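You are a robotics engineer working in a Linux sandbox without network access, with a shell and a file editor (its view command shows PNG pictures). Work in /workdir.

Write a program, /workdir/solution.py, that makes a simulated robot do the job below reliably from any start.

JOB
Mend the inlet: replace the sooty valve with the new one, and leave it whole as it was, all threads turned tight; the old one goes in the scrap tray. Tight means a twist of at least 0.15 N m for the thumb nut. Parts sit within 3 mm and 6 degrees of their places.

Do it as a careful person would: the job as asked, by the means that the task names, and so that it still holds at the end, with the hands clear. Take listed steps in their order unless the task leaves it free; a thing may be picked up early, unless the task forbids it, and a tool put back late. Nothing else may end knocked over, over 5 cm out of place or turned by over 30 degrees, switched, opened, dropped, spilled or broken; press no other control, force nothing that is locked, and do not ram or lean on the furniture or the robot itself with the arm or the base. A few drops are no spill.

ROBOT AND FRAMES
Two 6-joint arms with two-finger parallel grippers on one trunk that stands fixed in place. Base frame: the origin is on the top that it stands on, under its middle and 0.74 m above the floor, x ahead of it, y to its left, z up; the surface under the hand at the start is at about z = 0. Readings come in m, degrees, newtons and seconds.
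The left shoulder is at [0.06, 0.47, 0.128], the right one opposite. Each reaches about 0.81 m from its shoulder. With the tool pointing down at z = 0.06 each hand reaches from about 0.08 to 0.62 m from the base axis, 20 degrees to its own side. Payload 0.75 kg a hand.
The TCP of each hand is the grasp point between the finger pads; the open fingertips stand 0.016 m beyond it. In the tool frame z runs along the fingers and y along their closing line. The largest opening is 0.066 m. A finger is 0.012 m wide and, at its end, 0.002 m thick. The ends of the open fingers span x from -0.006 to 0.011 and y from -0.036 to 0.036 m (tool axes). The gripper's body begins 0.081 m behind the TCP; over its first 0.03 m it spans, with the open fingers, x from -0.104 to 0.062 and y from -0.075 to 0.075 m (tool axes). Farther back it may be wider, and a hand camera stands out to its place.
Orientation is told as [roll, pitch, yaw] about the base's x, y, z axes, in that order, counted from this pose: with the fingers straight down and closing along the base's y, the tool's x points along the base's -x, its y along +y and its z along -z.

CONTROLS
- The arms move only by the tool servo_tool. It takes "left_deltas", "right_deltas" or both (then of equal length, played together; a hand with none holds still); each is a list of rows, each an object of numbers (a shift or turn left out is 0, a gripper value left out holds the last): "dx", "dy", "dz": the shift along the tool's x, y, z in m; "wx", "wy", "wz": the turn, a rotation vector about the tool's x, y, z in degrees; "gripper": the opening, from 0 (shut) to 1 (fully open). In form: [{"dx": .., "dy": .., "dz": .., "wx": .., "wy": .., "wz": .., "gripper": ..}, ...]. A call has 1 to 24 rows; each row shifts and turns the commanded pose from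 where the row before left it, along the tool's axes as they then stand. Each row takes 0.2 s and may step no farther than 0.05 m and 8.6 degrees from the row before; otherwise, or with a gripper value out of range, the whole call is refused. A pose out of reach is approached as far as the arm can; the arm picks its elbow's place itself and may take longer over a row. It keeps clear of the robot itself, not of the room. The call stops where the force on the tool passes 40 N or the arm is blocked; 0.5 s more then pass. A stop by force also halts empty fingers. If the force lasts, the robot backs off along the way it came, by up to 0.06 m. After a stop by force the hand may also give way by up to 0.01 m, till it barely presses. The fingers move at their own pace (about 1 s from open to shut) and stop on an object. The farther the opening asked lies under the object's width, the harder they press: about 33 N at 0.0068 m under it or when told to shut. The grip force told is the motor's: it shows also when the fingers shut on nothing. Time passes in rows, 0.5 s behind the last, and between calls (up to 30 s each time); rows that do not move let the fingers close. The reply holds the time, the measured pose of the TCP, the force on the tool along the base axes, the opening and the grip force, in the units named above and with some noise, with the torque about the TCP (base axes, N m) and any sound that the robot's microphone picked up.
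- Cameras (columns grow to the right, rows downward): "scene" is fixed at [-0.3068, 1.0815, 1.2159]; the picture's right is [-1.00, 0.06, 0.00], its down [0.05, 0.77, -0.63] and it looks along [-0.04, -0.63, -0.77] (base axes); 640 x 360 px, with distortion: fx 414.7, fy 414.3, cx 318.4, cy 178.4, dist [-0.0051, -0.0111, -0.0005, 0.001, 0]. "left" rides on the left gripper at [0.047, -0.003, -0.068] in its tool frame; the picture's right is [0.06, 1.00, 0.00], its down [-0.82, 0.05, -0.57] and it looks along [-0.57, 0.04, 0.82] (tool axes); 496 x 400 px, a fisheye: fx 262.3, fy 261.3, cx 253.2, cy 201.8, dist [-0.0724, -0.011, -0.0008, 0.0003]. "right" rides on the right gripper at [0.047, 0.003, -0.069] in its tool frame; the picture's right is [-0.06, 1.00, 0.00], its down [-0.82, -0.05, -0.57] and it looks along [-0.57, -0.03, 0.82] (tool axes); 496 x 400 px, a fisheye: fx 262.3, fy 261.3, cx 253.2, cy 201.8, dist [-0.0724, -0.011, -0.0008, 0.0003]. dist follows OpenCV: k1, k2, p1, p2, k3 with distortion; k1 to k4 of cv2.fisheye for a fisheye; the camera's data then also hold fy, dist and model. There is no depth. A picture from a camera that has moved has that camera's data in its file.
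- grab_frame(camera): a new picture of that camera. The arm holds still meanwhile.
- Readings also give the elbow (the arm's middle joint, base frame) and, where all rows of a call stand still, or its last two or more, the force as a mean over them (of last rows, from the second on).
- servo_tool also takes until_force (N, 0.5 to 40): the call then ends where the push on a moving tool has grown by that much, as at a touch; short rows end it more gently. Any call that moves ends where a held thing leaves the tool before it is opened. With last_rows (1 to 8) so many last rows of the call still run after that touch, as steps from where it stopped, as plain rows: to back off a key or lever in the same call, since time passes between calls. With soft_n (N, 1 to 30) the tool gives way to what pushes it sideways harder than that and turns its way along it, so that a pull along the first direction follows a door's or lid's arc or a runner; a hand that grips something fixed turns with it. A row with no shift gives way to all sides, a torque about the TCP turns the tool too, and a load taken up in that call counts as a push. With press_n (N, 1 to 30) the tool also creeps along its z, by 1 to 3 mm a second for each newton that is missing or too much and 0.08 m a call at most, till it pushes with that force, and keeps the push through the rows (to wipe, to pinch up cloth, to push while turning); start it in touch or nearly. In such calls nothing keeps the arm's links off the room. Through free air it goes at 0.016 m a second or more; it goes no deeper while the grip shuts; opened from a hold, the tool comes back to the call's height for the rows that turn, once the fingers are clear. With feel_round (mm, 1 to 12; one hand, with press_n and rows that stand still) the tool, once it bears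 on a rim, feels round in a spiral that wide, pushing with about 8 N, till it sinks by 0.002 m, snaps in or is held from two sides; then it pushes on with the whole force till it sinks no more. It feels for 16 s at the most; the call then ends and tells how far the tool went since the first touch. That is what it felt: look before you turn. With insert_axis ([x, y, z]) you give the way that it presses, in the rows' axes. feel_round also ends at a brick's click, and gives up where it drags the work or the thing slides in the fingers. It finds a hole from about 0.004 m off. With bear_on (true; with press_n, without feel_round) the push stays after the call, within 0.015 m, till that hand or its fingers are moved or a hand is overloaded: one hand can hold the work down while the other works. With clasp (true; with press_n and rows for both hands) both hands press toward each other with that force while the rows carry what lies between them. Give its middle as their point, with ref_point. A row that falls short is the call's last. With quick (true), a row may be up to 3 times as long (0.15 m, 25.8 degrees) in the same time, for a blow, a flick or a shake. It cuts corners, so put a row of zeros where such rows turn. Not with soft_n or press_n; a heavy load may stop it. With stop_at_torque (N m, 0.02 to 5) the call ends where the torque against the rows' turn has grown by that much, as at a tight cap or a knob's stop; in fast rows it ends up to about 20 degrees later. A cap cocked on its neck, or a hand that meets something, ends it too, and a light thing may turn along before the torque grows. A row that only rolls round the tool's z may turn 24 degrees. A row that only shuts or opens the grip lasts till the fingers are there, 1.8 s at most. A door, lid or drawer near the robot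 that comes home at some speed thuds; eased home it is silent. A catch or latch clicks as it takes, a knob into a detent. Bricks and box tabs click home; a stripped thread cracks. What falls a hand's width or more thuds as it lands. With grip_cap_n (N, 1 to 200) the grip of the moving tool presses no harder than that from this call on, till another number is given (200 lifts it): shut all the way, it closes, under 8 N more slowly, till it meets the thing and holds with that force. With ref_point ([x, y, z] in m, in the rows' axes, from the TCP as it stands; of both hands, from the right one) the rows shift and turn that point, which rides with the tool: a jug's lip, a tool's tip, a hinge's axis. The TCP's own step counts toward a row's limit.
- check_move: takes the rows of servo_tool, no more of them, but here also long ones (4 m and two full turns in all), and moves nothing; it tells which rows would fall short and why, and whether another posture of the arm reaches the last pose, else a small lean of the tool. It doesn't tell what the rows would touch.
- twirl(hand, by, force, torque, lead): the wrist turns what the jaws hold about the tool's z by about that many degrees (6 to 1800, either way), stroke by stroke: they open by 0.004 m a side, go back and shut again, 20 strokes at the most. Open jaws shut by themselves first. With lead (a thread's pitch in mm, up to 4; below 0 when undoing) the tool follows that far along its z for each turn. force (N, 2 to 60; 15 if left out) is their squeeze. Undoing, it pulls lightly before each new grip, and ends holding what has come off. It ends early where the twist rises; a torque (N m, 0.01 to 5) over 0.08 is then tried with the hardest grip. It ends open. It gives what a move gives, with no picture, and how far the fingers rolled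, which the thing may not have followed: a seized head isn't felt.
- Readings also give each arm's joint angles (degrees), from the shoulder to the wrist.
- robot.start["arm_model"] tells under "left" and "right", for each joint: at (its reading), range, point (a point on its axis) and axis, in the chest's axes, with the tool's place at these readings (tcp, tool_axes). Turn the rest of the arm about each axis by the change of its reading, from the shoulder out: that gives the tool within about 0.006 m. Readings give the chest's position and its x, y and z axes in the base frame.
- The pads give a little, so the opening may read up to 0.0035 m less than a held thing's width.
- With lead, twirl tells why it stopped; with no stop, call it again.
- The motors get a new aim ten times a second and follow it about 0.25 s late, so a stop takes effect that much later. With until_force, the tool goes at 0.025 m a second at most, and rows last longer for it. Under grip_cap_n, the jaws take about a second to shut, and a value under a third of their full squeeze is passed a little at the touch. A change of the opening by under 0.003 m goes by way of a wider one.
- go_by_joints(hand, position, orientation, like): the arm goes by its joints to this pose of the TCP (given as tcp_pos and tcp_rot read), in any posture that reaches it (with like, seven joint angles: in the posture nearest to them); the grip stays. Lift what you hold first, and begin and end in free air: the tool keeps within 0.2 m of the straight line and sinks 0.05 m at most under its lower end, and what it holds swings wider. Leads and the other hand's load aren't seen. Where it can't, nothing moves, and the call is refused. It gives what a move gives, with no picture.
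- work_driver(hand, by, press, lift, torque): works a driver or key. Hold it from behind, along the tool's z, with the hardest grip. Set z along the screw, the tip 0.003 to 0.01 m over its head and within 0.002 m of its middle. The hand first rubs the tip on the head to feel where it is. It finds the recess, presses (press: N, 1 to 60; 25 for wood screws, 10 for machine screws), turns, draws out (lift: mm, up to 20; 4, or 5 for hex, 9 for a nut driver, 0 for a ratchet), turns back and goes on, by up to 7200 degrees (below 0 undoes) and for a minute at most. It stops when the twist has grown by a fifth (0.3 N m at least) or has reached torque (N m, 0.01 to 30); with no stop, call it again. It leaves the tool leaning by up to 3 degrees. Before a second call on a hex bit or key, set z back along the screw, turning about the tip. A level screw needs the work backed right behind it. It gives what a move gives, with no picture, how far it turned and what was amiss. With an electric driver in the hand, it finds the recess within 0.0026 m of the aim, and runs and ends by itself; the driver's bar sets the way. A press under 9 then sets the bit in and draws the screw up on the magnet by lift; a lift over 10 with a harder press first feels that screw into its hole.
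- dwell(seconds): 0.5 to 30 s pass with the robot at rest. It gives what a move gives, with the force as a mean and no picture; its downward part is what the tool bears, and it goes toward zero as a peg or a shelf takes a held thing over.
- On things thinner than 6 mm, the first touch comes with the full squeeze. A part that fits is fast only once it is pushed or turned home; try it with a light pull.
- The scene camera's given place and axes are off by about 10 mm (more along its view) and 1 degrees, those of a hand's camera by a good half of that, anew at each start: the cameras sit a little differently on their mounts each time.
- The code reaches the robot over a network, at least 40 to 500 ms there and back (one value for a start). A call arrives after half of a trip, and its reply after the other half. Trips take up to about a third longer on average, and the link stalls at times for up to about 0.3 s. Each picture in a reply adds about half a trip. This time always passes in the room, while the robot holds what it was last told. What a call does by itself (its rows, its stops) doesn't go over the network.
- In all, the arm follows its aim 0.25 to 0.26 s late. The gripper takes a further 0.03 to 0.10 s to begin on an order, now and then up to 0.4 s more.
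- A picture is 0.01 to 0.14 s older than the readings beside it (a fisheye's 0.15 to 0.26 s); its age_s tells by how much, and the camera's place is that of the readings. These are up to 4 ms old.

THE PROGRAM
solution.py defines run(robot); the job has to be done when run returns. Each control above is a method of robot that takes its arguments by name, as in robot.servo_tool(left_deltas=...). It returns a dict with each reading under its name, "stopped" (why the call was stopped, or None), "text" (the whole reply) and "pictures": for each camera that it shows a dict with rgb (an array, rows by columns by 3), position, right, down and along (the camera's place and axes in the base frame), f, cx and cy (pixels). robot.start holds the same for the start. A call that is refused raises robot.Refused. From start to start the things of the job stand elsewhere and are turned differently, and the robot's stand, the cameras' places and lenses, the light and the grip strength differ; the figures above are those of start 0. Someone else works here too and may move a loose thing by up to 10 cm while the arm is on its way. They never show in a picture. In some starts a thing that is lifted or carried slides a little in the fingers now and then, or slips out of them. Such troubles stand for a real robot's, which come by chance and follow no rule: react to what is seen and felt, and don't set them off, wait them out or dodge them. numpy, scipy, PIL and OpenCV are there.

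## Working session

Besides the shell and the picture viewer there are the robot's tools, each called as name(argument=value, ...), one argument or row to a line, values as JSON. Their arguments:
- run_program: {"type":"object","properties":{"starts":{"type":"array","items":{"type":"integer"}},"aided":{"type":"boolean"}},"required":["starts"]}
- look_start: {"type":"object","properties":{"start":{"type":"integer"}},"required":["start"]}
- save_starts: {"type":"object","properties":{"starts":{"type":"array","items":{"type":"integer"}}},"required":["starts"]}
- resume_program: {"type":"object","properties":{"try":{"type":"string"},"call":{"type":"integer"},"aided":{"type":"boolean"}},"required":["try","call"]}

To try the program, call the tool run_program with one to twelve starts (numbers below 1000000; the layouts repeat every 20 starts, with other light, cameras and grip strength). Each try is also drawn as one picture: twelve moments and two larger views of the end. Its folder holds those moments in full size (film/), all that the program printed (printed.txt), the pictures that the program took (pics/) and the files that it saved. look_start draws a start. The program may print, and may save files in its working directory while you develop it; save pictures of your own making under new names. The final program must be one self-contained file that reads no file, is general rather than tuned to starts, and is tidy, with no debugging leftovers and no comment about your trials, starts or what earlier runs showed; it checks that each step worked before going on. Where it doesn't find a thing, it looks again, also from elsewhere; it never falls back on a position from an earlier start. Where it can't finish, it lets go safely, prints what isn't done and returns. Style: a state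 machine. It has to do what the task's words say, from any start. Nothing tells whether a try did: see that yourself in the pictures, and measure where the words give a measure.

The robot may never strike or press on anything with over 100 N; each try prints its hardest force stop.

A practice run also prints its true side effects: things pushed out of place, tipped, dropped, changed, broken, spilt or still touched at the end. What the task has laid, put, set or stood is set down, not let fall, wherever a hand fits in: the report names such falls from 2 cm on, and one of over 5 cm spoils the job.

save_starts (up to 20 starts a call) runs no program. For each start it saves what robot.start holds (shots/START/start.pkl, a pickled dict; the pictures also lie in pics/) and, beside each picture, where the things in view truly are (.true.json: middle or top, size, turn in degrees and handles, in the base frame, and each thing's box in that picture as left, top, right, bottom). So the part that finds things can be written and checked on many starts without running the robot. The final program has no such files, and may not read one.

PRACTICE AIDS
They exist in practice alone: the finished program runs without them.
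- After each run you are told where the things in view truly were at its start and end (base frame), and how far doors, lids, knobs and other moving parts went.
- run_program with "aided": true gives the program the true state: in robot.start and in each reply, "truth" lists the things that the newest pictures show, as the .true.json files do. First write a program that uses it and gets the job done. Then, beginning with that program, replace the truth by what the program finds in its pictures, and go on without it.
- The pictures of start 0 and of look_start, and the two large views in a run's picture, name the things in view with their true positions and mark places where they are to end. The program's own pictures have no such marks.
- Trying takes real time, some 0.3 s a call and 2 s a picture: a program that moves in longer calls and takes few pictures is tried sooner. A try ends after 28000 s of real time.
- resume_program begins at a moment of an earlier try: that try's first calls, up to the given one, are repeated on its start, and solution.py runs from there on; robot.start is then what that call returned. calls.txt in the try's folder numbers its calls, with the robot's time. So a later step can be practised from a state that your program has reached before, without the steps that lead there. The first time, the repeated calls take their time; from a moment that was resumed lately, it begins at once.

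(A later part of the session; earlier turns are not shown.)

```bash
cd /workdir && cat src/40_vision.py src/45_search.py
```

```text
# ------------------------------------------------------------------ pictures

def shows(colour, rgb, slack=0.0):
    """Where the white-balanced pixels have the named colour; slack from 0 to 1 admits paler ones."""
    total = rgb.sum(-1)
    r, g, b = np.moveaxis(rgb, -1, 0) / (total + 15)
    if colour == "blue":
        return (b - r > 0.09 - 0.04 * slack) & (b - g > 0.035 - 0.02 * slack)
    if colour == "wood":
        return (r - b > 0.07) & (r - b < 0.24) & (r - g < 0.11) & (total > 90)
    if colour == "red":
        return r - g > 0.19 - 0.05 * slack
    if colour == "yellow":
        return (r - b > 0.24 - 0.04 * slack) & (r - g < 0.16) & (g - b > 0.165 - 0.03 * slack)
    if colour == "brass":
        return (r - b > 0.185 - 0.035 * slack) & (r - g < 0.18) & (g - b > 0.11 - 0.03 * slack)
    if colour == "grey":
        return (abs(r - b + 0.01) < 0.05 + 0.015 * slack) & (g - r < 0.028 + 0.008 * slack) & (total > 115 - 25 * slack)
    if colour == "soot":
        return (abs(r - b - 0.02) < 0.045 + 0.025 * slack) & (g - r < 0.012 + 0.012 * slack) & (total < 330 + 40 * slack)
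    return (total < 190 + 40 * slack) & (abs(r - b - 0.02) < 0.08) & (g - r < 0.03 + 0.01 * slack)


class View:
    """One picture with its lens."""

    def __init__(self, picture, gains=1.0):
        self.rgb = (picture["rgb"] * gains).astype(np.float32)
        self.focus = np.array([picture["f"], picture["fy"]])
        self.centre = np.array([picture["cx"], picture["cy"]])
        self.dist, self.fisheye = np.asarray(picture["dist"]), picture["model"] == "fisheye"
        axes = np.array([picture["right"], picture["down"], picture["along"]]).T
        self.given = pose(Rotation.from_matrix(axes).as_matrix(), picture["position"])

    def pixels(self, points):
        """Where points, given in the camera's frame, appear."""
        r = np.hypot(points[..., 0], points[..., 1]) + 1e-12
        t = np.minimum(np.arctan2(r, points[..., 2]), 1.5 if self.fisheye else 1.0)
        if self.fisheye:
            bent = t * np.polyval(np.r_[self.dist[::-1], 1], t * t)
        else:
            bent = np.tan(t) * np.polyval([self.dist[1], self.dist[0], 1], np.tan(t) ** 2)
        return points[..., :2] * (bent / r)[..., None] * self.focus + self.centre

    def ray(self, pixel):
        """The direction, in the camera's frame, in which a pixel looks."""
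        t = np.linspace(0, 1.2 if self.fisheye else 0.95, 300)
        radii = (self.pixels(np.c_[np.sin(t), 0 * t, np.cos(t)])[:, 0] - self.centre[0]) / self.focus[0]
        flat = (np.asarray(pixel) - self.centre) / self.focus
        t = np.interp(np.linalg.norm(flat), radii, t)
        return np.r_[unit(flat) * np.sin(t), np.cos(t)]

    def covers(self, pixels, border=4):
        rows, columns = self.rgb.shape[:2]
        inside = (pixels > border).all(-1) & (pixels < (columns - 1 - border, rows - 1 - border)).all(-1)
        return inside & (np.linalg.norm(pixels - self.centre, axis=-1) < 246 - border) if self.fisheye else inside

    def covered(self):
        rows, columns = self.rgb.shape[:2]
        return self.covers(np.stack(np.meshgrid(np.arange(columns), np.arange(rows)), -1))

    def colours(self, pixels):
        pixels = np.asarray(pixels, np.float32)
        return cv2.remap(self.rgb, pixels[..., 0], pixels[..., 1], cv2.INTER_LINEAR)

    def find_edges(self, T, points, tangents, out, inside, outside, reach):
        """Seeks each point of a line across it; gives the points found, their pixels and the normals there."""
        seen = apply(T, points)
        start = self.pixels(seen)
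        along = unit(self.pixels(seen + 1e-4 * tangents @ T[:3, :3].T) - start)
        across = np.c_[along[:, 1], -along[:, 0]]
        across *= np.sign(((self.pixels(seen + 1e-4 * out @ T[:3, :3].T) - start) * across).sum(1))[:, None]
        half, side = int(2 * reach), 6
        steps = np.arange(-half - side, half + side + 1) / 2
        line = start[:, None] + steps[None, :, None] * across[:, None]
        profile = sum(self.colours(line + k * along[:, None]) for k in (-1, 0, 1)) / 3
        i = np.arange(side, len(steps) - side)
        within, beyond = profile[:, i - side], profile[:, i + side]
        change = (profile[:, i + 1] + profile[:, i + 2] - profile[:, i - 1] - profile[:, i - 2]) / 2
        own, other = (within, beyond) if inside else (beyond, within)
        colour = inside or outside
        shade = (change * unit(own)).sum(-1)
        strength = np.sqrt(np.maximum((change ** 2).sum(-1) - 0.9 * shade ** 2 * (colour not in ("dark", "soot")), 0))
        fits = shows(colour, own, 1)
        if inside and outside:
            fits &= shows(outside, other, 1)
        elif colour == "dark":
            fits &= (shade > 0) & (other.sum(-1) > 1.25 * own.sum(-1))
        elif colour == "soot":
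            fits &= ~shows(colour, other) | (other.sum(-1) > 1.25 * own.sum(-1))
        elif inside:
            fits &= shows("wood", other) if colour == "blue" else ~shows(colour, other)
        else:
            fits &= ~shows(colour, other) | (other.sum(-1) < 0.6 * own.sum(-1))
        fits[:, 1:-1] &= (strength[:, 1:-1] >= strength[:, :-2]) & (strength[:, 1:-1] >= strength[:, 2:])
        fits[:, [0, -1]] = False
        score = np.where(fits & (strength > 4), strength * np.exp(-0.5 * (steps[i] / reach) ** 2), 0)
        found = np.flatnonzero(score.max(1) > 0)
        best = score[found].argmax(1)
        before, peak, after = (strength[found, best + k] for k in (-1, 0, 1))
        offset = steps[i][best] + 0.25 * (before - after) / np.minimum(before - 2 * peak + after, -1e-6)
        return points[found], start[found] + offset[:, None] * across[found], across[found]


class Fit:
    """The pose T of a model in a camera's frame, fitted to the edges in a picture.

    lines(eye) gives the model's visible lines. prior and covariance tell where the model is expected.
    info and pull are the picture's own evidence, as normal equations about T.
    """

    def __init__(self, view, lines, prior, covariance, reach, start=None):
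        self.T = prior if start is None else start
        stiffness = np.linalg.inv(covariance)
        reaches = [reach * 0.6 ** k for k in range(8) if reach * 0.6 ** k > 3.5] + [3.5, 2.5]
        for reach in reaches:
            self.match(view, lines(inverse(self.T)[:3, 3]), reach)
            for _ in range(3):
                self.weigh(view, max(0.7, reach / 2.5 - 0.3))
                self.T = self.T @ nudge(np.linalg.solve(
                    self.info + stiffness, self.pull - stiffness @ six(inverse(prior) @ self.T)))
        self.weigh(view, 0.7)
        self.good = int((abs(self.misses) < 1.0).sum())
        self.share = self.good / max(self.sought, 1)
        away = six(inverse(prior) @ self.T)
        self.surprise = away @ stiffness @ away
        self.score = (1 / (1 + (self.misses / 0.7) ** 2)).sum() - self.surprise / 2

    def match(self, view, lines, reach):
        found = [(np.zeros((0, 3)), np.zeros((0, 2)), np.zeros((0, 2)))]
        self.sought = 0
        for points, tangents, out, inside, outside in lines:
            keep = view.covers(view.pixels(apply(self.T, points)))
            self.sought += keep.sum()
            if keep.any():
                found.append(view.find_edges(self.T, points[keep], tangents[keep], out[keep], inside, outside, reach))
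        self.points, self.targets, self.normals = (np.vstack(x) for x in zip(*found))

    def weigh(self, view, scale):
        seen = apply(self.T, self.points)
        pixels = view.pixels(seen)
        slope = np.stack([((view.pixels(seen + 1e-5 * axis) - pixels) * self.normals).sum(1) / 1e-5
                          for axis in self.T[:3, :3].T], 1)
        rows = np.c_[slope, np.cross(self.points, slope)]
        self.misses = ((self.targets - pixels) * self.normals).sum(1)
        weights = 1 / (scale * (1 + (self.misses / scale) ** 2)) ** 2
        self.info = rows.T @ (weights[:, None] * rows)
        self.pull = rows.T @ (weights * self.misses)

    def evidence(self, about, floor):
        """Information and pull about another pose, blunted by the covariance floor."""
        blunt = np.linalg.inv(np.eye(6) + self.info @ floor)
        info = blunt @ self.info
        return info, info @ six(inverse(about) @ self.T) + blunt @ self.pull


def visible(things, blockers=(), step=0.02):
    """A function that gives the lines of things (shape, pose) that the others and the blockers leave in sight."""
    def lines(eye):
        for k, (shape, T) in enumerate(things):
            for points, tangents, out, inside, outside in shape.edges(apply(inverse(T), eye), step):
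                points, seen = apply(T, points), np.ones(len(points), bool)
                for other, place in [*things[:k], *things[k + 1:], *blockers]:
                    back = inverse(place)
                    seen &= ~other.hides(apply(back, eye), apply(back, points), 0.001)
                yield points[seen], tangents[seen] @ T[:3, :3].T, out[seen] @ T[:3, :3].T, inside, outside
    return lines


def finger_lines(width):
    lines = []
    for T, (a, b, out, n) in itertools.product(finger_poses(width), FINGER_LINES):
        side = T[:3, :3] @ np.subtract(b, a)
        lines.append((apply(T, np.linspace(a, b, n + 2)[1:-1]), np.tile(unit(side), (n, 1)),
                      np.tile(T[:3, :3] @ out, (n, 1)), "dark", None))
    return lambda eye: lines


def find_plate(view, camera, xs, ys, yaws):
    """The pose on the table at which a picture best shows a blue plate on wood, and how well."""
    cell, pad = 0.004, 0.1
    x, y = np.arange(xs[0] - pad, xs[1] + pad, cell), np.arange(ys[0] - pad, ys[1] + pad, cell)
    grid = np.stack(np.meshgrid(x, y, [PLATE_TOP], indexing="ij"), -1)[:, :, 0]
    pixels = view.pixels(apply(inverse(camera), grid))
    rgb, seen = view.colours(pixels), view.covers(pixels)
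    blue, wood = ((shows(c, rgb) & seen).astype(np.float32) for c in ("blue", "wood"))
    span = np.arange(-pad, pad + cell / 2, cell)
    best = (0.0, None)
    for yaw in yaws:
        local = abs(np.stack(np.meshgrid(span, span, indexing="ij"), -1) @ turn(Z, yaw)[:2, :2])
        plate = (local < PLATE).all(-1).astype(np.float32)
        rim = (local < (0.08, 0.088)).all(-1).astype(np.float32) - plate
        plate, rim = plate / plate.sum(), rim / rim.sum()
        score = np.minimum(cv2.filter2D(blue, -1, plate - rim), 0.6) + 0.5 * cv2.filter2D(wood, -1, rim - plate)
        score *= (cv2.filter2D(blue, -1, plate) > 0.1) & (cv2.filter2D(wood, -1, rim) > 0.2)
        i, j = np.unravel_index(score.argmax(), score.shape)
        if score[i, j] - 0.001 * abs(yaw) > best[0]:
            best = (score[i, j] - 0.001 * abs(yaw), shift(x[i], y[j], 0) @ turn(Z, yaw))
    return best


def blobs(view, colour, hidden):
    """Filled outlines of the patches of a colour, the largest first."""
    mask = (shows(colour, cv2.GaussianBlur(view.rgb, (0, 0), 0.8)) & ~hidden).astype(np.uint8)
    mask = cv2.morphologyEx(cv2.morphologyEx(mask, cv2.MORPH_CLOSE, np.ones((3, 3))), cv2.MORPH_OPEN, np.ones((3, 3)))
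    outlines = sorted(cv2.findContours(mask, cv2.RETR_EXTERNAL, cv2.CHAIN_APPROX_SIMPLE)[0], key=cv2.contourArea)
    return [cv2.drawContours(np.zeros_like(mask), [c], 0, 1, -1) for c in outlines[:-9:-1] if cv2.contourArea(c) > 60]


def silhouette(view, lumps, T):
    """The pixels that lumps at the pose T in the camera's frame cover."""
    mask = np.zeros(view.rgb.shape[:2], np.uint8)
    for lump in lumps:
        points = apply(T, lump.corners)
        if points[:, 2].min() > 0.005:
            cv2.fillConvexPoly(mask, cv2.convexHull(np.round(view.pixels(points) * 8).astype(np.int32)), 1, shift=3)
    return mask


def centroid(mask):
    m = cv2.moments(mask, True)
    return np.array([m["m10"], m["m01"]]) / max(m["m00"], 1)


def guesses(view, camera, part, blob, seen, ground):
    """Poses of a part at rest on ground(point), with how well each would explain a blob, the best first."""
    def beneath(pixel, z):
        ray = camera[:3, :3] @ view.ray(pixel)
        return camera[:3, 3] + ray * (z - camera[2, 3]) / min(ray[2], -0.05)

    lumps, back, middle = [lump for lump in part.shape.lumps if lump.colour == part.colour], inverse(camera), centroid(blob)
    height, found = ground(beneath(middle, 0.03)), []
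    spot = beneath(middle, height + 0.018)
    for R, yaw in itertools.product(part.lying, range(0, 360, 15)):
        if yaw * len(part.twins) >= 360 and abs(R[2, 2]) > 0.999:
            continue
        T = part.resting(turn(Z, yaw) @ R, spot, height)
        z = apply(T, lumps[0].middle)[2]
        mask = silhouette(view, lumps, back @ T) & seen
        if 0.3 < mask.sum() / blob.sum() < 3:
            T = shift(beneath(middle, z) - beneath(centroid(mask), z)) @ T
            mask = silhouette(view, lumps, back @ T) & seen
            found.append(((mask & blob).sum() / (mask | blob).sum(), T))
    return sorted(found, key=lambda guess: -guess[0])
```

```bash
cd /workdir && cat src/50_arm.py
```

```text
# ------------------------------------------------------------------ the arms

UPPER_ARM, FOREARM, HAND_LENGTH, ELBOW_SET = 0.30594, 0.3, 0.2, np.radians(11.31)
JOINT_LOW, JOINT_HIGH = np.radians([[-170, -100, 24, -170, 8, -170], [170, 67, 170, 170, 123, 170]])
FRICTION_BAND = np.radians([0.12, 0.62, 0.25, 0.15, 0.2, 0.15])
FULL_OPENING = 0.066


def about(axis, a):
    c, s = np.cos(a), np.sin(a)
    return np.array([[c, -s, 0], [s, c, 0], [0, 0, 1]] if axis is Z else [[c, 0, s], [0, 1, 0], [-s, 0, c]])


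class Linkage:
    """Waist, shoulder, elbow and a three-axis wrist, in the base frame."""

    def __init__(self, shoulder):
        self.shoulder = shoulder

    def links(self, q):
        """The tool's pose, the elbow, the wrist and the joints' axes."""
        waist = about(Z, q[0])
        forearm = waist @ about(Y, q[1] + q[2])
        rolled = forearm @ about(Z, q[3])
        R = rolled @ about(Y, q[4]) @ about(Z, q[5])
        elbow = self.shoulder + UPPER_ARM * waist @ about(Y, q[1] + ELBOW_SET)[:, 2]
        wrist = elbow + FOREARM * forearm[:, 2]
        axes = np.array([Z, waist[:, 1], waist[:, 1], forearm[:, 2], rolled[:, 1], R[:, 2]])
        return pose(R, wrist + HAND_LENGTH * R[:, 2]), elbow, wrist, axes

    def tool(self, q):
        return self.links(q)[0]

    def weights(self, q):
        """Roughly the moments of the arm's weight at its joints, in N m."""
        T, elbow, wrist, axes = self.links(q)
        places, loads = np.array([elbow, wrist, apply(T, -0.11 * Z)]), np.array([9.0, 6.0, 8.0])
        pivots = [self.shoulder, self.shoulder, elbow, wrist, wrist, wrist]
        borne = loads * (np.arange(3) >= np.array([0, 0, 1, 2, 2, 2])[:, None])
        return (axes * np.cross(borne @ places - borne.sum(1)[:, None] * pivots, -Z)).sum(1)

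    def joints(self, T):
        """The joint angles for a tool pose; out of reach, the arm points at it."""
        x, y, z = T[:3, 3] - HAND_LENGTH * T[:3, 2] - self.shoulder
        span = x * x + y * y + z * z
        bend = np.arccos(np.clip((span - UPPER_ARM ** 2 - FOREARM ** 2) / (2 * UPPER_ARM * FOREARM), -1, 1))
        upper = np.arctan2(np.hypot(x, y), z) - np.arctan2(FOREARM * np.sin(bend), UPPER_ARM + FOREARM * np.cos(bend))
        M = (about(Z, np.arctan2(y, x)) @ about(Y, upper + bend)).T @ T[:3, :3]
        return np.array([np.arctan2(y, x), upper - ELBOW_SET, bend + ELBOW_SET, np.arctan2(M[1, 2], M[0, 2]),
                         np.arccos(np.clip(M[2, 2], -1, 1)), np.arctan2(M[2, 1], -M[2, 0])])


def within_limits(q, margin=0.0):
    """Whether the joints allow a posture, and the elbow does not lean out far behind the arm's side of the bench."""
    lean = -UPPER_ARM * np.sin(q[1] + ELBOW_SET) * abs(np.sin(q[0]))
    return lean < 0.09 - 0.005 * margin and (np.minimum(q - JOINT_LOW, JOINT_HIGH - q) > np.radians(margin)).all()


class Belief:
    """A Kalman filter over all that the pictures tell of the arms and the housing."""

    def __init__(self):
        self.x, self.cov = np.zeros(0), np.zeros((0, 0))

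    def add(self, deviations):
        """New states, which start at zero; gives their slice."""
        self.x, self.cov = np.r_[self.x, np.zeros(len(deviations))], block_diag(self.cov, np.diag(deviations) ** 2)
        return slice(len(self.x) - len(deviations), len(self.x))

    def loosen(self, states, deviations):
        self.cov[states, states] += np.diag(deviations) ** 2

    def slope(self, function):
        back = inverse(function(self.x))
        return np.array([six(back @ function(self.x + 1e-5 * e)) for e in np.eye(len(self.x))]).T / 1e-5

    def doubt(self, function):
        """The covariance of the pose that function(state) predicts."""
        H = self.slope(function)
        return H @ self.cov @ H.T

    def learn(self, function, fit, floor):
        """Takes in a fit of the pose that function(state) predicts."""
        before = self.x
        for _ in range(3):
            H = self.slope(function)
            info, pull = fit.evidence(function(self.x), floor)
            cov = np.linalg.solve(np.eye(len(H.T)) + self.cov @ H.T @ info @ H, self.cov)
            self.x = before + cov @ H.T @ (pull + info @ H @ (self.x - before))
        self.cov = (cov + cov.T) / 2


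class Housing:
    """The housing stands loose on the board, so that it may slide and turn."""

    def __init__(self, belief):
        self.belief, self.slide = belief, belief.add(np.zeros(3))

    def at(self, x):
        return nudge(np.insert(x[self.slide], 2, np.zeros(3)))

    @property
    def pose(self):
        return self.at(self.belief.x)

    def unsettle(self, metres):
        self.belief.loosen(self.slide, [metres, metres, 9 * metres])


class Calibration:
    """Where hand and camera truly are on the bench for given joint readings.

    Its states: the bench's pose, the joints' offsets, their give under the arm's weight, the camera's seat.
    """

    def __init__(self, belief, linkage, side):
        self.belief, self.linkage, self.bench = belief, linkage, np.eye(4)
        axes = np.array([[0.0595 * side, 0.998, 0], [-0.817, 0.049 * side, -0.5745], [-0.5742, 0.034 * side, 0.818]])
        self.mount = pose(Rotation.from_matrix(axes.T).as_matrix(), (0.047, -0.003 * side, -0.069))
        self.stand = belief.add(np.r_[0.02, 0.02, 0.003, np.radians([0.2, 0.2, 4])])
        self.offsets = belief.add(np.radians([0.7, 0.7, 0.7, 1, 1, 1]))
        self.give = belief.add(np.radians([0, 0.15, 0.3, 1.5, 1.5, 0]))
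        self.askew = belief.add(np.r_[0.003, 0.003, 0.006, np.radians([0.4, 0.4, 0.4])])

    def bent(self, q, x):
        return x[self.offsets] + x[self.give] * self.linkage.weights(q)

    def base(self, x):
        """The robot's base frame on the bench."""
        return inverse(self.bench @ nudge(x[self.stand]))

    def tool(self, q, x):
        return self.base(x) @ self.linkage.tool(q + self.bent(q, x))

    def seat(self, x):
        """The camera's pose in the tool frame."""
        return self.mount @ nudge(x[self.askew])

    def joints(self, T, x):
        """The readings at which the tool truly has the pose T."""
        q = true = self.linkage.joints(inverse(self.base(x)) @ T)
        for _ in range(2):
            q = true - self.bent(q, x)
        return q

    def loosen(self, travel):
        """What the model leaves out grows with the way that the joints have gone."""
        self.belief.loosen(self.offsets, np.sqrt(np.minimum(abs(travel), 1.0)) * np.radians(0.3))


class Arm:
    """One arm, moved to true poses on the bench.

    Friction holds each joint within a band round its aim, so the aim leads the joint by half that band.
    """

    def __init__(self, robot, name, belief):
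        self.robot, self.name, self.side, self.belief = robot, name, 1 if name == "left" else -1, belief
        self.linkage = Linkage(np.add(robot.start["arm_model"][name]["point"][1], robot.start["chest position"]))
        self.calibration = Calibration(belief, self.linkage, self.side)
        self.gains, self.load = 1.0, None
        self.q = self.readings(robot.start)
        self.hear(robot.start)
        self.aim = self.q.copy()

    def readings(self, reply):
        R = Rotation.from_euler("xyz", reply[self.name + "_tcp_rot"], degrees=True).as_matrix() @ DOWN
        return self.linkage.joints(pose(R, reply[self.name + "_tcp_pos"]))

    def hear(self, reply):
        before, self.q = self.q, self.readings(reply)
        self.calibration.loosen(self.q - before)
        self.width, self.squeeze = reply[self.name + "_grip_width"], reply[self.name + "_grasp_force"]
        self.stopped, self.twist = reply["stopped"], reply[self.name + "_moment"][2]
        return reply

    @property
    def pose(self):
        return self.tool(self.q)

    @property
    def camera(self):
        return self.pose @ self.calibration.seat(self.belief.x)

    @property
    def base(self):
        return self.calibration.base(self.belief.x)

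    def tool(self, q):
        return self.calibration.tool(q, self.belief.x)

    def joints(self, T):
        return self.calibration.joints(T, self.belief.x)

    def rough_joints(self, T):
        """The same for planning, without the arm's give."""
        return self.linkage.joints(inverse(self.base) @ T) - self.belief.x[self.calibration.offsets]

    def servo(self, rows, **options):
        for i in range(0, len(rows), 24):
            self.hear(self.robot.servo_tool(**{self.name + "_deltas": rows[i:i + 24]}, **options))
            if self.stopped:
                self.aim = self.q
                return False
        return True

    def rows_to(self, aim):
        rows, before = [], self.linkage.tool(self.aim)
        for T in between(before, self.linkage.tool(aim), 0.048, 8.3):
            x, before = six(inverse(before) @ T), T
            rows.append(dict(zip(("dx", "dy", "dz", "wx", "wy", "wz"), np.r_[x[:3], np.degrees(x[3:])].tolist())))
        self.aim = aim
        return rows

    def follow(self, path, touching=False, opening=None):
        """Takes the joints along a path of readings; False if the arm was stopped."""
        start, at, rows, lead = self.q, self.q, [], np.zeros(6)
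        for q in path:
            going = abs(q - at) > np.radians(0.04)
            lead, at = np.where(going, np.sign(q - at), lead), np.where(going, q, at)
            rows += self.rows_to(at + lead * FRICTION_BAND)
        rows += [{}] + self.rows_to(at)
        if opening is not None:
            rows[0]["gripper"] = min(opening / FULL_OPENING, 1.0)
        if not self.servo(rows):
            return False
        if not touching:
            trust = 0.8 if abs(at - start).max() > np.radians(8) else 0.45
            self.aim = self.aim + trust * abs(lead) * (self.q - self.aim)
        return True

    def line(self, goal, step=0.02, start=None):
        """Readings along the straight way to goal, slower toward its end."""
        start = self.pose if start is None else start
        way = between(start, goal, step, 250 * step)
        way[-1:] = between(([start] + way)[-2], goal, step / 2.5, 100 * step)
        return [self.joints(T) for T in way]

    def settle(self, goal, within=0.0008, point=np.zeros(3), tries=4):
        """Creeps up on goal until a point of the tool lies over its place."""
        for _ in range(tries):
            miss = apply(self.pose, point) - apply(goal, point)
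            if np.linalg.norm(miss * (1, 1, 0.5)) < within and distance(self.pose, goal)[1] < 0.7:
                return
            self.follow(self.line(goal, 0.01))

    def roll(self, to, step=22, **options):
        """Turns the last joint alone to an angle in degrees."""
        by = to - np.degrees(self.aim[5])
        n = int(np.ceil(abs(by) / step))
        self.aim = np.r_[self.aim[:5], np.radians(to)]
        return self.servo([{"wz": by / n} for _ in range(n)] + [{}, {}], **options)

    def grip(self, opening, force=200):
        return self.servo([{"gripper": min(opening / FULL_OPENING, 1.0)}, {}, {}], grip_cap_n=force)

    def picture(self):
        return View(self.robot.grab_frame(camera=self.name)["pictures"][self.name], self.gains)

    def measure_mount(self, view):
        """Finds the camera's seat, and its white balance, from the fingers that it sees."""
        def fingers(x):
            return inverse(self.calibration.seat(x))
        prior, doubt = fingers(self.belief.x), self.belief.doubt(fingers) * 4
        fit = max((Fit(view, finger_lines(self.width), prior, doubt, 30, shift(0, 0, z) @ prior)
                   for z in (0, -0.006, 0.006, -0.012, 0.012)), key=lambda fit: fit.score)
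        if fit.good < 50:
            return False
        self.belief.learn(fingers, fit, spread(0.0002, 0.1))
        mask = sum(silhouette(view, FINGER.lumps[:1], fit.T @ F) for F in finger_poses(self.width))
        black = view.rgb[(cv2.erode(mask, np.ones((9, 9))) > 0) & view.covered() & (view.rgb.sum(-1) < 220)].mean(0)
        self.gains = self.gains * black.mean() / black
        return True
```

```bash
cd /workdir && cat src/60_bench.py src/65_plans.py
```

```text
# ------------------------------------------------------------------ seeing and moving on the bench

class Trouble(Exception):
    """A step did not work."""


class Bench:
    """What is known of the bench and the parts, and how the arms look at it and move over it."""

    def __init__(self, robot):
        self.belief = Belief()
        self.housing = Housing(self.belief)
        self.arms = [Arm(robot, name, self.belief) for name in ("left", "right")]
        valve_lies = [turned(-Z, Y, roll) for roll in (0, 25, 51, 80, 110, 145, 180)] + [(0, 0.59, -0.81)]
        manifold_lies = [-Z, -X, (0.38, 0, 0.92), (0.75, 0, 0.66)] + [
            (x, side * y, z) for side in (1, -1) for x, y, z in ((-0.68, 0.73, 0), (0.12, 0.5, 0.86))]
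        self.old = Part("sooty valve", SOOTY_VALVE, "soot", VALVE_GRASPS, 2, valve_lies)
        self.new = Part("new valve", NEW_VALVE, "red", VALVE_GRASPS, 2, valve_lies)
        self.manifold = Part("manifold", MANIFOLD, "grey", MANIFOLD_GRASPS, 1, manifold_lies)
        self.nuts = [Part("thumb nut", NUT, "brass", NUT_GRASPS, 12, [-Z, Z, (0.98, 0, -0.2)]) for _ in NUT_SEATS]
        self.tray = Part("scrap tray", SCRAP_TRAY, "yellow", [], 2, [-Z], spread((0.004, 0.004, 0.001), (1, 1, 5)))
        self.parts = [self.old, self.manifold, *self.nuts, self.tray, self.new]
        for part, seat in zip(self.parts, [VALVE_SEAT, MANIFOLD_SEAT, *NUT_SEATS]):
            part.put(self.housing, seat)
        self.tray.offset, self.new.offset = shift(-0.05, -0.175, 0), shift(-0.03, 0.17, 0)

    def seated(self, part):
        return part.carrier is self.housing and not part.lost

    def placed(self, but=()):
        return [(part.shape, part.place) for part in self.parts if part not in but and not part.lost]

    def in_tray(self, p):
        return not self.tray.lost and bool((abs(apply(inverse(self.tray.place), p)[:2]) < TRAY).all())

    def open_ground(self, p):
        """Whether p lies over the free part of the table."""
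        x, y, z = apply(inverse(self.arms[0].base), p)
        return -0.13 < x < 0.6 and abs(y) < 0.6 and STAND.clearance(np.array([[x, y, 0.01]])) > 0 and LEAFLET.clearance(p[None]) > -0.03

    def ground(self, p):
        """The height of what a loose thing lies on at p."""
        if self.in_tray(p):
            return self.tray.place[2, 3] + TRAY_FLOOR
        if (abs(apply(inverse(self.housing.pose), p)[:2]) < PLATE).all():
            return PLATE_TOP
        return BOARD_TOP if (abs(p[:2]) < BOARD).all() else 0.0

    # ---- seeing

    def blockers(self, arm, but):
        """What may hide something from the arm's camera."""
        other = self.arms[arm is self.arms[0]]
        return hand_shapes(arm.pose, arm.width)[1:] + hand_shapes(other.pose, other.width) + self.placed(but)

    def look(self, arm, view=None):
        """Takes a picture and corrects the belief by what it shows of the housing."""
        view, calibration, back = view or arm.picture(), arm.calibration, inverse(self.housing.pose)

        def housing(x):
            return inverse(calibration.tool(arm.q, x) @ calibration.seat(x)) @ self.housing.at(x)

        seated = [part for part in self.parts if self.seated(part)]
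        lines = visible([(HOUSING, np.eye(4))] + [(part.shape, part.offset) for part in seated],
                        [(shape, back @ T) for shape, T in self.blockers(arm, seated)])
        floor = around(0.1 * Z, spread(0.00025, 0.12))
        prior, doubt = housing(self.belief.x), self.belief.doubt(housing) + 9 * floor
        best = None
        for slid in (0, 0.004, 0.012):
            wider = doubt + np.diag([slid, slid, 0, 0, 0, 9 * slid]) ** 2
            metres = np.sqrt(np.diag(around(-0.1 * Z, wider))[:3].max())
            fit = Fit(view, lines, prior, wider, np.clip(800 * metres / np.linalg.norm(apply(prior, 0.12 * Z)), 6, 30))
            if not best or (fit.share > 0.55 and fit.score > best[0].score + 8):
                best = fit, slid
            if fit.sought < 60 or (fit.share > 0.55 and fit.surprise < 16):
                break
        fit, slid = best
        view.anchored = fit.good > 9 + 0.42 * fit.sought
        if view.anchored:
            self.housing.unsettle(slid)
            self.belief.learn(housing, fit, floor)
        return view

    def find_housing(self, arm, first):
        """Finds the housing in a picture from above, wherever it stands."""
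        view = arm.picture()
        if first or not self.look(arm, view).anchored:
            x, y = self.housing.pose[:2, 3]
            score, T = find_plate(view, arm.camera, (x - 0.13, x + 0.13), (y - 0.13, y + 0.13), range(-32, 33, 4))
            if score > 0.4 and first:
                arm.calibration.bench = arm.calibration.bench @ T
            elif score > 0.4:
                self.belief.x[self.housing.slide] = six(T)[[0, 1, 5]]
                self.housing.unsettle(0.005)
            if not self.look(arm, view).anchored:
                raise Trouble("the housing is not seen")

    def fit_part(self, arm, view, part, T, doubt, reach, start=np.eye(4)):
        """Fits a part, expected at T, to a picture; start is the first guess of how far it is off."""
        others = [(shape, inverse(T @ start) @ place) for shape, place in [(HOUSING, self.housing.pose)] + self.blockers(arm, [part])]
        prior = inverse(arm.camera) @ T
        fit = Fit(view, visible([(part.shape, np.eye(4))], others), prior, doubt, reach, prior @ start)
        fit.place, fit.sound = arm.camera @ fit.T, fit.good >= 20 and fit.share > 0.55
        return fit

    def sightings(self, arm, view, part):
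        """For each patch in a picture that could be the part, the poses that would explain it."""
        hidden = ~view.covered()
        for shape, T in [(HOUSING, self.housing.pose), (STAND, arm.base)] + self.blockers(arm, [part]):
            lumps = [lump for lump in shape.lumps if lump.colour != "blue" and (lump.colour != "yellow" or part in self.nuts)]
            hidden |= silhouette(view, lumps, inverse(arm.camera) @ T) > 0
        found = [[T for overlap, T in guesses(view, arm.camera, part, blob, (~hidden).astype(np.uint8), self.ground)[:6]
                  if overlap > 0.5 and self.open_ground(T[:3, 3])] for blob in blobs(view, part.colour, hidden)]
        return [poses for poses in found if poses]

    def locate(self, arm, view, part):
        """Finds a part that lies on the bench, where it was or anywhere else in the picture.

        The view keeps, as hints, the spots where something like the part was seen.
        """
        fits = [] if part.lost else [self.fit_part(arm, view, part, part.place, part.doubt, 14)]
        if not fits or not fits[0].sound or fits[0].share < 0.75:
            sightings = self.sightings(arm, view, part)
            fits += [self.fit_part(arm, view, part, T, part.doubt * 4, 10) for poses in sightings for T in poses]
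            view.hints = [apply(poses[0], part.skin.mean(0)) for poses in sightings]
        fits = [fit for fit in fits if fit.sound]
        if fits:
            part.put(Table, part.nearest_twin(max(fits, key=lambda fit: fit.score * fit.share).place, part.place))
        return bool(fits)

    def seats(self, part):
        """The seats on the housing that are open to a part."""
        if part in self.nuts:
            taken = [nut.offset for nut in self.nuts if nut is not part and self.seated(nut)]
            return [seat for seat in NUT_SEATS if self.seated(self.manifold) and all(distance(seat, T)[0] > STUD_Y for T in taken)]
        filled = any(self.seated(valve) for valve in (self.old, self.new) if valve is not part)
        return [MANIFOLD_SEAT] * filled if part is self.manifold else [VALVE_SEAT] * (not filled and part is not self.tray)

    def find_on_housing(self, arm, view, part):
        """Finds a part on its seat, or hanging on the studs above it."""
        def best(tries):
            fits = [(self.fit_part(arm, view, part, self.housing.pose @ raised(seat, height) @ tilt, part.doubt / 4, 10), seat)
                    for height, tilt in tries for seat in self.seats(part)]
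            return max((found for found in fits if found[0].sound), key=lambda found: found[0].score, default=(None, None))

        fit, seat = best([(THREAD * (part in self.nuts), np.eye(4))])
        if not fit or fit.share < 0.75:
            fit, seat = best(itertools.product((0, 0.008, 0.016, 0.024), [turn(axis, a) for axis, a in ((X, 0), (X, 14), (X, -14), (Y, 18), (Y, -18))]))
        if not fit:
            return False
        away = inverse(self.housing.pose @ seat) @ fit.place
        if np.linalg.norm(away[:2, 3]) < 0.0025 and angle(away[:3, 2], Z) < 4 and away[2, 3] < (0.009 if part in self.nuts else 0.0025):
            part.put(self.housing, self.housing.pose @ raised(seat, away[2, 3] * (part in self.nuts)))
        else:
            part.put(Table, fit.place)
        return True

    def measure_hold(self, arm, view):
        """Measures how the held part sits in the fingers, between which it may have slid or swung."""
        part = arm.load
        pinch = inverse(part.offset) @ shift(apply(part.offset, part.grasp.contact))

        def attempt(metres, degrees, start=np.eye(4)):
            doubt = adjoint(pinch) @ spread(metres, degrees) @ adjoint(pinch).T
            return self.fit_part(arm, view, part, part.place, doubt, 12, pinch @ start @ inverse(pinch))

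        best = attempt((0.002, 0.0006, 0.003), (1.5, 6, 1.5))
        if not best.sound or best.share < 0.68 or best.surprise > 12:
            slides = [(0, 0, 0.003), (0, 0, 0.01), (0, 0, -0.005), (0.007, 0, 0.003), (-0.007, 0, 0.003)]
            for swung, slide in itertools.product((0, -18, 18, -40, 40), slides):
                fit = attempt((0.005, 0.0008, 0.008), (2, 15, 2), shift(slide) @ turn(Y, swung))
                if fit.sound and fit.score > best.score + 4 * best.sound:
                    best = fit
                if best.sound and best.share > 0.8:
                    break
        if best.sound:
            part.put(arm, best.place)
        return best.sound

    # ---- moving

    def obstacles(self, arm, but=(), hands=True):
        """Shapes with the motions that take the bench's points into their frames."""
        other = self.arms[arm is self.arms[0]]
        things = [(shape, np.eye(4)) for shape in (GROUND, POSTS, LEAFLET)] + [(HOUSING, self.housing.pose), (STAND, arm.base)]
        things += self.placed([arm.load, *but]) + (hand_shapes(other.pose, other.width) if hands else [])
        return [(shape, inverse(T)) for shape, T in things]

    def room(self, obstacles, tool, opening, load=None):
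        """The least distance from the obstacles that the hand, and what it holds, has at a pose."""
        points = [HAND_SKIN] + [apply(F, FINGER_SKIN) for F in finger_poses(opening)]
        points = apply(tool, np.vstack(points + ([apply(load.offset, load.skin)] if load else [])))
        return min(shape.clearance(apply(back, points), 0.02) for shape, back in obstacles)

    def reachable(self, arm, T):
        """T, drawn toward the shoulder if it is out of reach."""
        inward = unit((apply(arm.base, arm.linkage.shoulder) - T[:3, 3]) * (1, 1, 0))
        for back in np.arange(0, 0.15, 0.004):
            q = arm.joints(shift(back * inward) @ T)
            if q[2] > JOINT_LOW[2] + np.radians(3) and q[4] < JOINT_HIGH[4] - np.radians(0.5):
                return shift(back * inward) @ T
        return T

    def route(self, arm, goal, opening):
        """The readings along a short, low and clear way to goal, or None: up, across with a bend at most, and down."""
        obstacles, width = self.obstacles(arm), max(arm.width, opening or 0)
        ends = [arm.pose, goal]
        at_ends = [self.room(obstacles, T, width, arm.load) for T in ends]

        def clear(q):
            T = arm.tool(q)
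            need = min([0.012] + [room - 0.001 + 0.2 * np.linalg.norm((T - end)[:2, 3]) for end, room in zip(ends, at_ends)])
            return within_limits(q, -2) and self.room(obstacles, T, width, arm.load) > need

        def swing(a, b):
            first, last = arm.joints(a), arm.joints(b)
            n = int(max(distance(a, b)[0] / 0.025, np.degrees(abs(last - first).max()) / 5)) + 2
            return [first + (last - first) * (1 - np.cos(np.pi * k / n)) / 2 for k in range(1, n + 1)]

        ways, shafts = [], {}
        for height in [0] * int(np.linalg.norm((goal - arm.pose)[:2, 3]) < 0.08) + [0.09, 0.13, 0.17, 0.2, 0.23, 0.27]:
            a, b = (self.reachable(arm, raised(T, height - T[2, 3])) if T[2, 3] < height - 0.003 else T for T in ends)
            middle = arm.tool((arm.joints(a) + arm.joints(b)) / 2)
            bends = [[shift(*aside, 0) @ T] for T in (a, middle, b) for r in (0.05, 0.11) for aside in ring(r, n=8) if height]
            for stops in ([a, *bend, b] for bend in [[]] + bends):
                length = np.linalg.norm(np.diff([T[:3, 3] for T in (ends[0], *stops, goal)], axis=0), axis=1).sum()
                ways.append((length + 0.2 * height + 0.08 * len(stops), height, stops))
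        for _, height, stops in sorted(ways, key=lambda way: way[0]):
            if height not in shafts:
                up = arm.line(stops[0]) if stops[0] is not ends[0] else []
                down = arm.line(goal, start=stops[-1]) if stops[-1] is not goal else []
                shafts[height] = up, down, all(map(clear, up + down))
            up, down, free = shafts[height]
            if free and all(clear(arm.joints(T)) for T in stops[1:-1]):
                across = [q for a, b in zip(stops, stops[1:]) for q in swing(a, b)]
                if all(map(clear, across[1::3] + across[2::3] + across[::3])):
                    return up + across + down
        return None

    def move(self, arm, path, **options):
        if not arm.follow(path, **options):
            raise Trouble(f"the {arm.name} arm was stopped: {arm.stopped}")

    def travel(self, arm, goal, opening=None):
        """Goes to goal by a clear way; if need be, by way of its resting place."""
        path = self.route(arm, goal, opening)
        if not path and distance(arm.pose, self.home(arm))[0] > 0.03 and distance(goal, self.home(arm))[0] > 0.03:
            self.travel(arm, self.home(arm))
            path = self.route(arm, goal, opening)
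        if not path:
            raise Trouble(f"the {arm.name} arm finds no clear way")
        self.move(arm, path, opening=opening)

    def home(self, arm):
        return arm.base @ downward((0.3, 0.46 * arm.side, 0.29))

    def take_turn(self, arm):
        """Sends the other arm out of the way."""
        for other in self.arms:
            if other is not arm and distance(other.pose, self.home(other))[0] > 0.05:
                self.travel(other, self.home(other))
# ------------------------------------------------------------------ choosing hands, grasps and places

class Planner(Bench):
    """Weighs the ways of taking a part from where it is to where it is wanted."""

    def ease(self, arm, T, lift=0.0):
        """The cost of working at the tool pose T, and up to lift above it; infinite if the arm cannot."""
        q = arm.rough_joints(T)
        if not (within_limits(q, 1.5) and (not lift or within_limits(arm.rough_joints(raised(T, lift))))):
            return np.inf
        q = np.degrees(q)
        return (max(0, 60 - q[2]) / 12 + max(0, abs(q[5]) - 110) / 30 + abs(q[5]) / 400
                + max(0, 35 - q[4]) / 10 + max(0, abs(q[3]) - 70) / 40 + max(0, abs(q[0]) - 100) / 10)

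    def crowding(self, obstacles, T, opening):
        """The cost of the lack of room round a hand that comes to T along its fingers."""
        room = min(self.room(obstacles, T @ shift(0, 0, -back), opening) for back in (0, 0.02))
        return max(0, 0.006 - room) * 400 if room > 0.001 else np.inf

    def options(self, part, holds, places, lift, picking=False):
        """For each hold (arm, grasp) that can work at one of the places (cost, pose): the least cost and that pose."""
        found, obstacles = {}, {arm: self.obstacles(arm, [part], hands=False) for arm in self.arms}
        for arm, grasp in holds:
            best = (np.inf, None)
            poses = [(cost + more, T @ skew) for cost, T in places for more, skew in grasp.skews[:None if picking else 1]]
            for cost, T in sorted(poses, key=lambda option: option[0]):
                if cost < best[0] - 0.1 and (T @ grasp.T)[2, 2] < -0.35:
                    cost += self.ease(arm, T @ grasp.T, lift)
                    if cost < best[0] - 0.1:
                        best = min(best, (cost + self.crowding(obstacles[arm], T @ grasp.T, grasp.opening), T), key=lambda option: option[0])
            if best[0] < np.inf:
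                found[arm, grasp] = best
        return found

    def plan(self, part, places, lift, seating):
        """The best way to take a part to one of the places: the holds (arm, grasp, pose of the part) and that place.

        A part that lies so that no fitting grasp can take it is passed from one hand to the other in the air.
        """
        holds = [(arm, grasp) for arm in self.arms for grasp in part.grasps if grasp.use == UNDOING or not self.seated(part)]
        sources = self.options(part, holds, [(0, part.place)], 0.03 if self.seated(part) and part not in self.nuts else 0.012, True)
        places = [(cost, T @ twin) for cost, T in places for twin in part.twins]
        holds = [(arm, grasp) for arm, grasp in holds if grasp.use >= FITTING or not seating]
        targets = self.options(part, [hold for hold in holds if hold in sources], places, lift)
        if targets:
            key = min(targets, key=lambda key: key[1].cost + sources[key][0] + targets[key][0])
            return [(*key, sources[key][1])], targets[key][1]
        targets = self.options(part, [(arm, grasp) for arm, grasp in holds if grasp.use == UNDOING and sources], places, lift)
        pairs = sorted(((sources[a][0] + a[1].cost + targets[b][0] + b[1].cost, a, b) for a in sources for b in targets
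                        if a[0] is not b[0]), key=lambda option: option[0])
        ways = []
        for cost, (giver, first), (taker, second) in pairs:
            giving = [(shape, inverse(T)) for shape, T in hand_shapes(first.T, first.opening)]
            cost += self.crowding(giving, second.T, second.opening)
            if cost < np.inf:
                more, T = self.meeting(part, giver, first, taker, second)
                ways.append((cost + more, [(giver, first, sources[giver, first][1]), (taker, second, T)], targets[taker, second][1]))
                if len(ways) >= 6 and min(way[0] for way in ways) < np.inf or len(ways) >= 20:
                    break
        ways = [way for way in ways if way[0] < np.inf]
        if not ways:
            raise Trouble(f"no hand can take the {part.name} as it lies")
        return min(ways, key=lambda way: way[0])[1:]

    def meeting(self, part, giver, first, taker, second):
        """The best pose in the air for passing a part from one grasp to another, and its cost."""
        level = aligning(first.T[:3, 2] - second.T[:3, 2], taker.side * Y) @ shift(-second.contact)
        turns = [turn(Z, yaw) @ turn(X, pitch) @ turn(Y, roll) @ level
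                 for yaw in (-30, 0, 30) for pitch in (-20, 0, 20) for roll in range(0, 360, 30)]
        turns = [R for R in turns if max((R @ grasp.T)[2, 2] for grasp in (first, second)) < 0.1]
        poses = []
        for R, p in itertools.product(turns, itertools.product((-0.1, -0.02), (-0.12, 0, 0.12, 0.2), (0.13, 0.18, 0.24))):
            T = shift(p) @ R
            cost = 15 * p[2] + (self.ground(np.array(p)) > BOARD_TOP) + self.ease(giver, T @ first.T)
            if cost < np.inf:
                poses.append((cost + self.ease(taker, T @ second.T) + self.ease(taker, T @ second.T @ shift(0, 0, -0.04)) / 4, T))
        obstacles = self.obstacles(giver, [part], hands=False)
        for cost, T in sorted(poses, key=lambda option: option[0]):
            if cost < np.inf and all(self.room(obstacles, T @ grasp.T @ shift(0, 0, -back), grasp.opening) > 0.015
                                     for grasp in (first, second) for back in (0, 0.04)):
                return cost, T
        return np.inf, None

    def parking(self, part):
        """Free places for a part, with their costs: near by, and away from the mast, the table's edge and the new valve."""
        places = []
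        for x, y in [*itertools.product((-0.165, -0.21), np.arange(-0.28, 0.29, 0.04)),
                     *itertools.product((-0.08, 0, 0.07), (-0.33, 0.33)), (0.07, -0.16), (0.07, -0.2)]:
            T = part.resting(np.eye(4), (x, y), self.ground(np.array([x, y, 0])))
            others = [(other, other.shape.clearance(apply(inverse(other.place) @ T, part.skin), 0.15))
                      for other in self.parts if other is not part and not other.lost and other.carrier is Table]
            from_base = apply(inverse(self.arms[0].base), (x, y, 0))
            from_mast = np.linalg.norm(from_base[:2])
            if from_base[0] > 0.02 and from_mast > 0.16 and all(room > (0.012 if other is self.tray else 0.045) for other, room in others):
                near = sum(max(0, 0.15 - room) for other, room in others if other is self.new)
                over_tray = np.mean([self.in_tray(p) for p in np.linspace(part.place[:3, 3], T[:3, 3], 10)])
                places.append((4 * np.hypot(x, y) + 15 * near + 2 * over_tray + 15 * max(0, 0.24 - from_mast)
                               + 10 * max(0, 0.1 - from_base[0]) + 0.5 * (x > 0.05), T))
        return places

    def vantages(self, spot, height):
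        """Arms and tool poses from which a spot is in plain sight, the handiest first."""
        found = []
        for arm, yaw, aside in itertools.product(self.arms, range(0, 360, 30), (0.5, 0.1)):
            T = downward(spot + height * Z, yaw) @ shift(aside * height, 0, 0)
            cost, eye = self.ease(arm, T) + (0.5 - aside) + distance(T, arm.pose)[0], apply(T, arm.calibration.mount[:3, 3])
            if cost < np.inf:
                obstacles = self.obstacles(arm, hands=False)
                hidden = any(shape.hides(apply(back, eye), apply(back, [spot + 0.02 * Z]), 0.003)[0] for shape, back in obstacles[1:])
                if self.room(obstacles, T, FULL_OPENING) > 0.012:
                    found.append((cost + 4 * hidden, arm, T))
        return [option[1:] for option in sorted(found, key=lambda option: option[0])]
```

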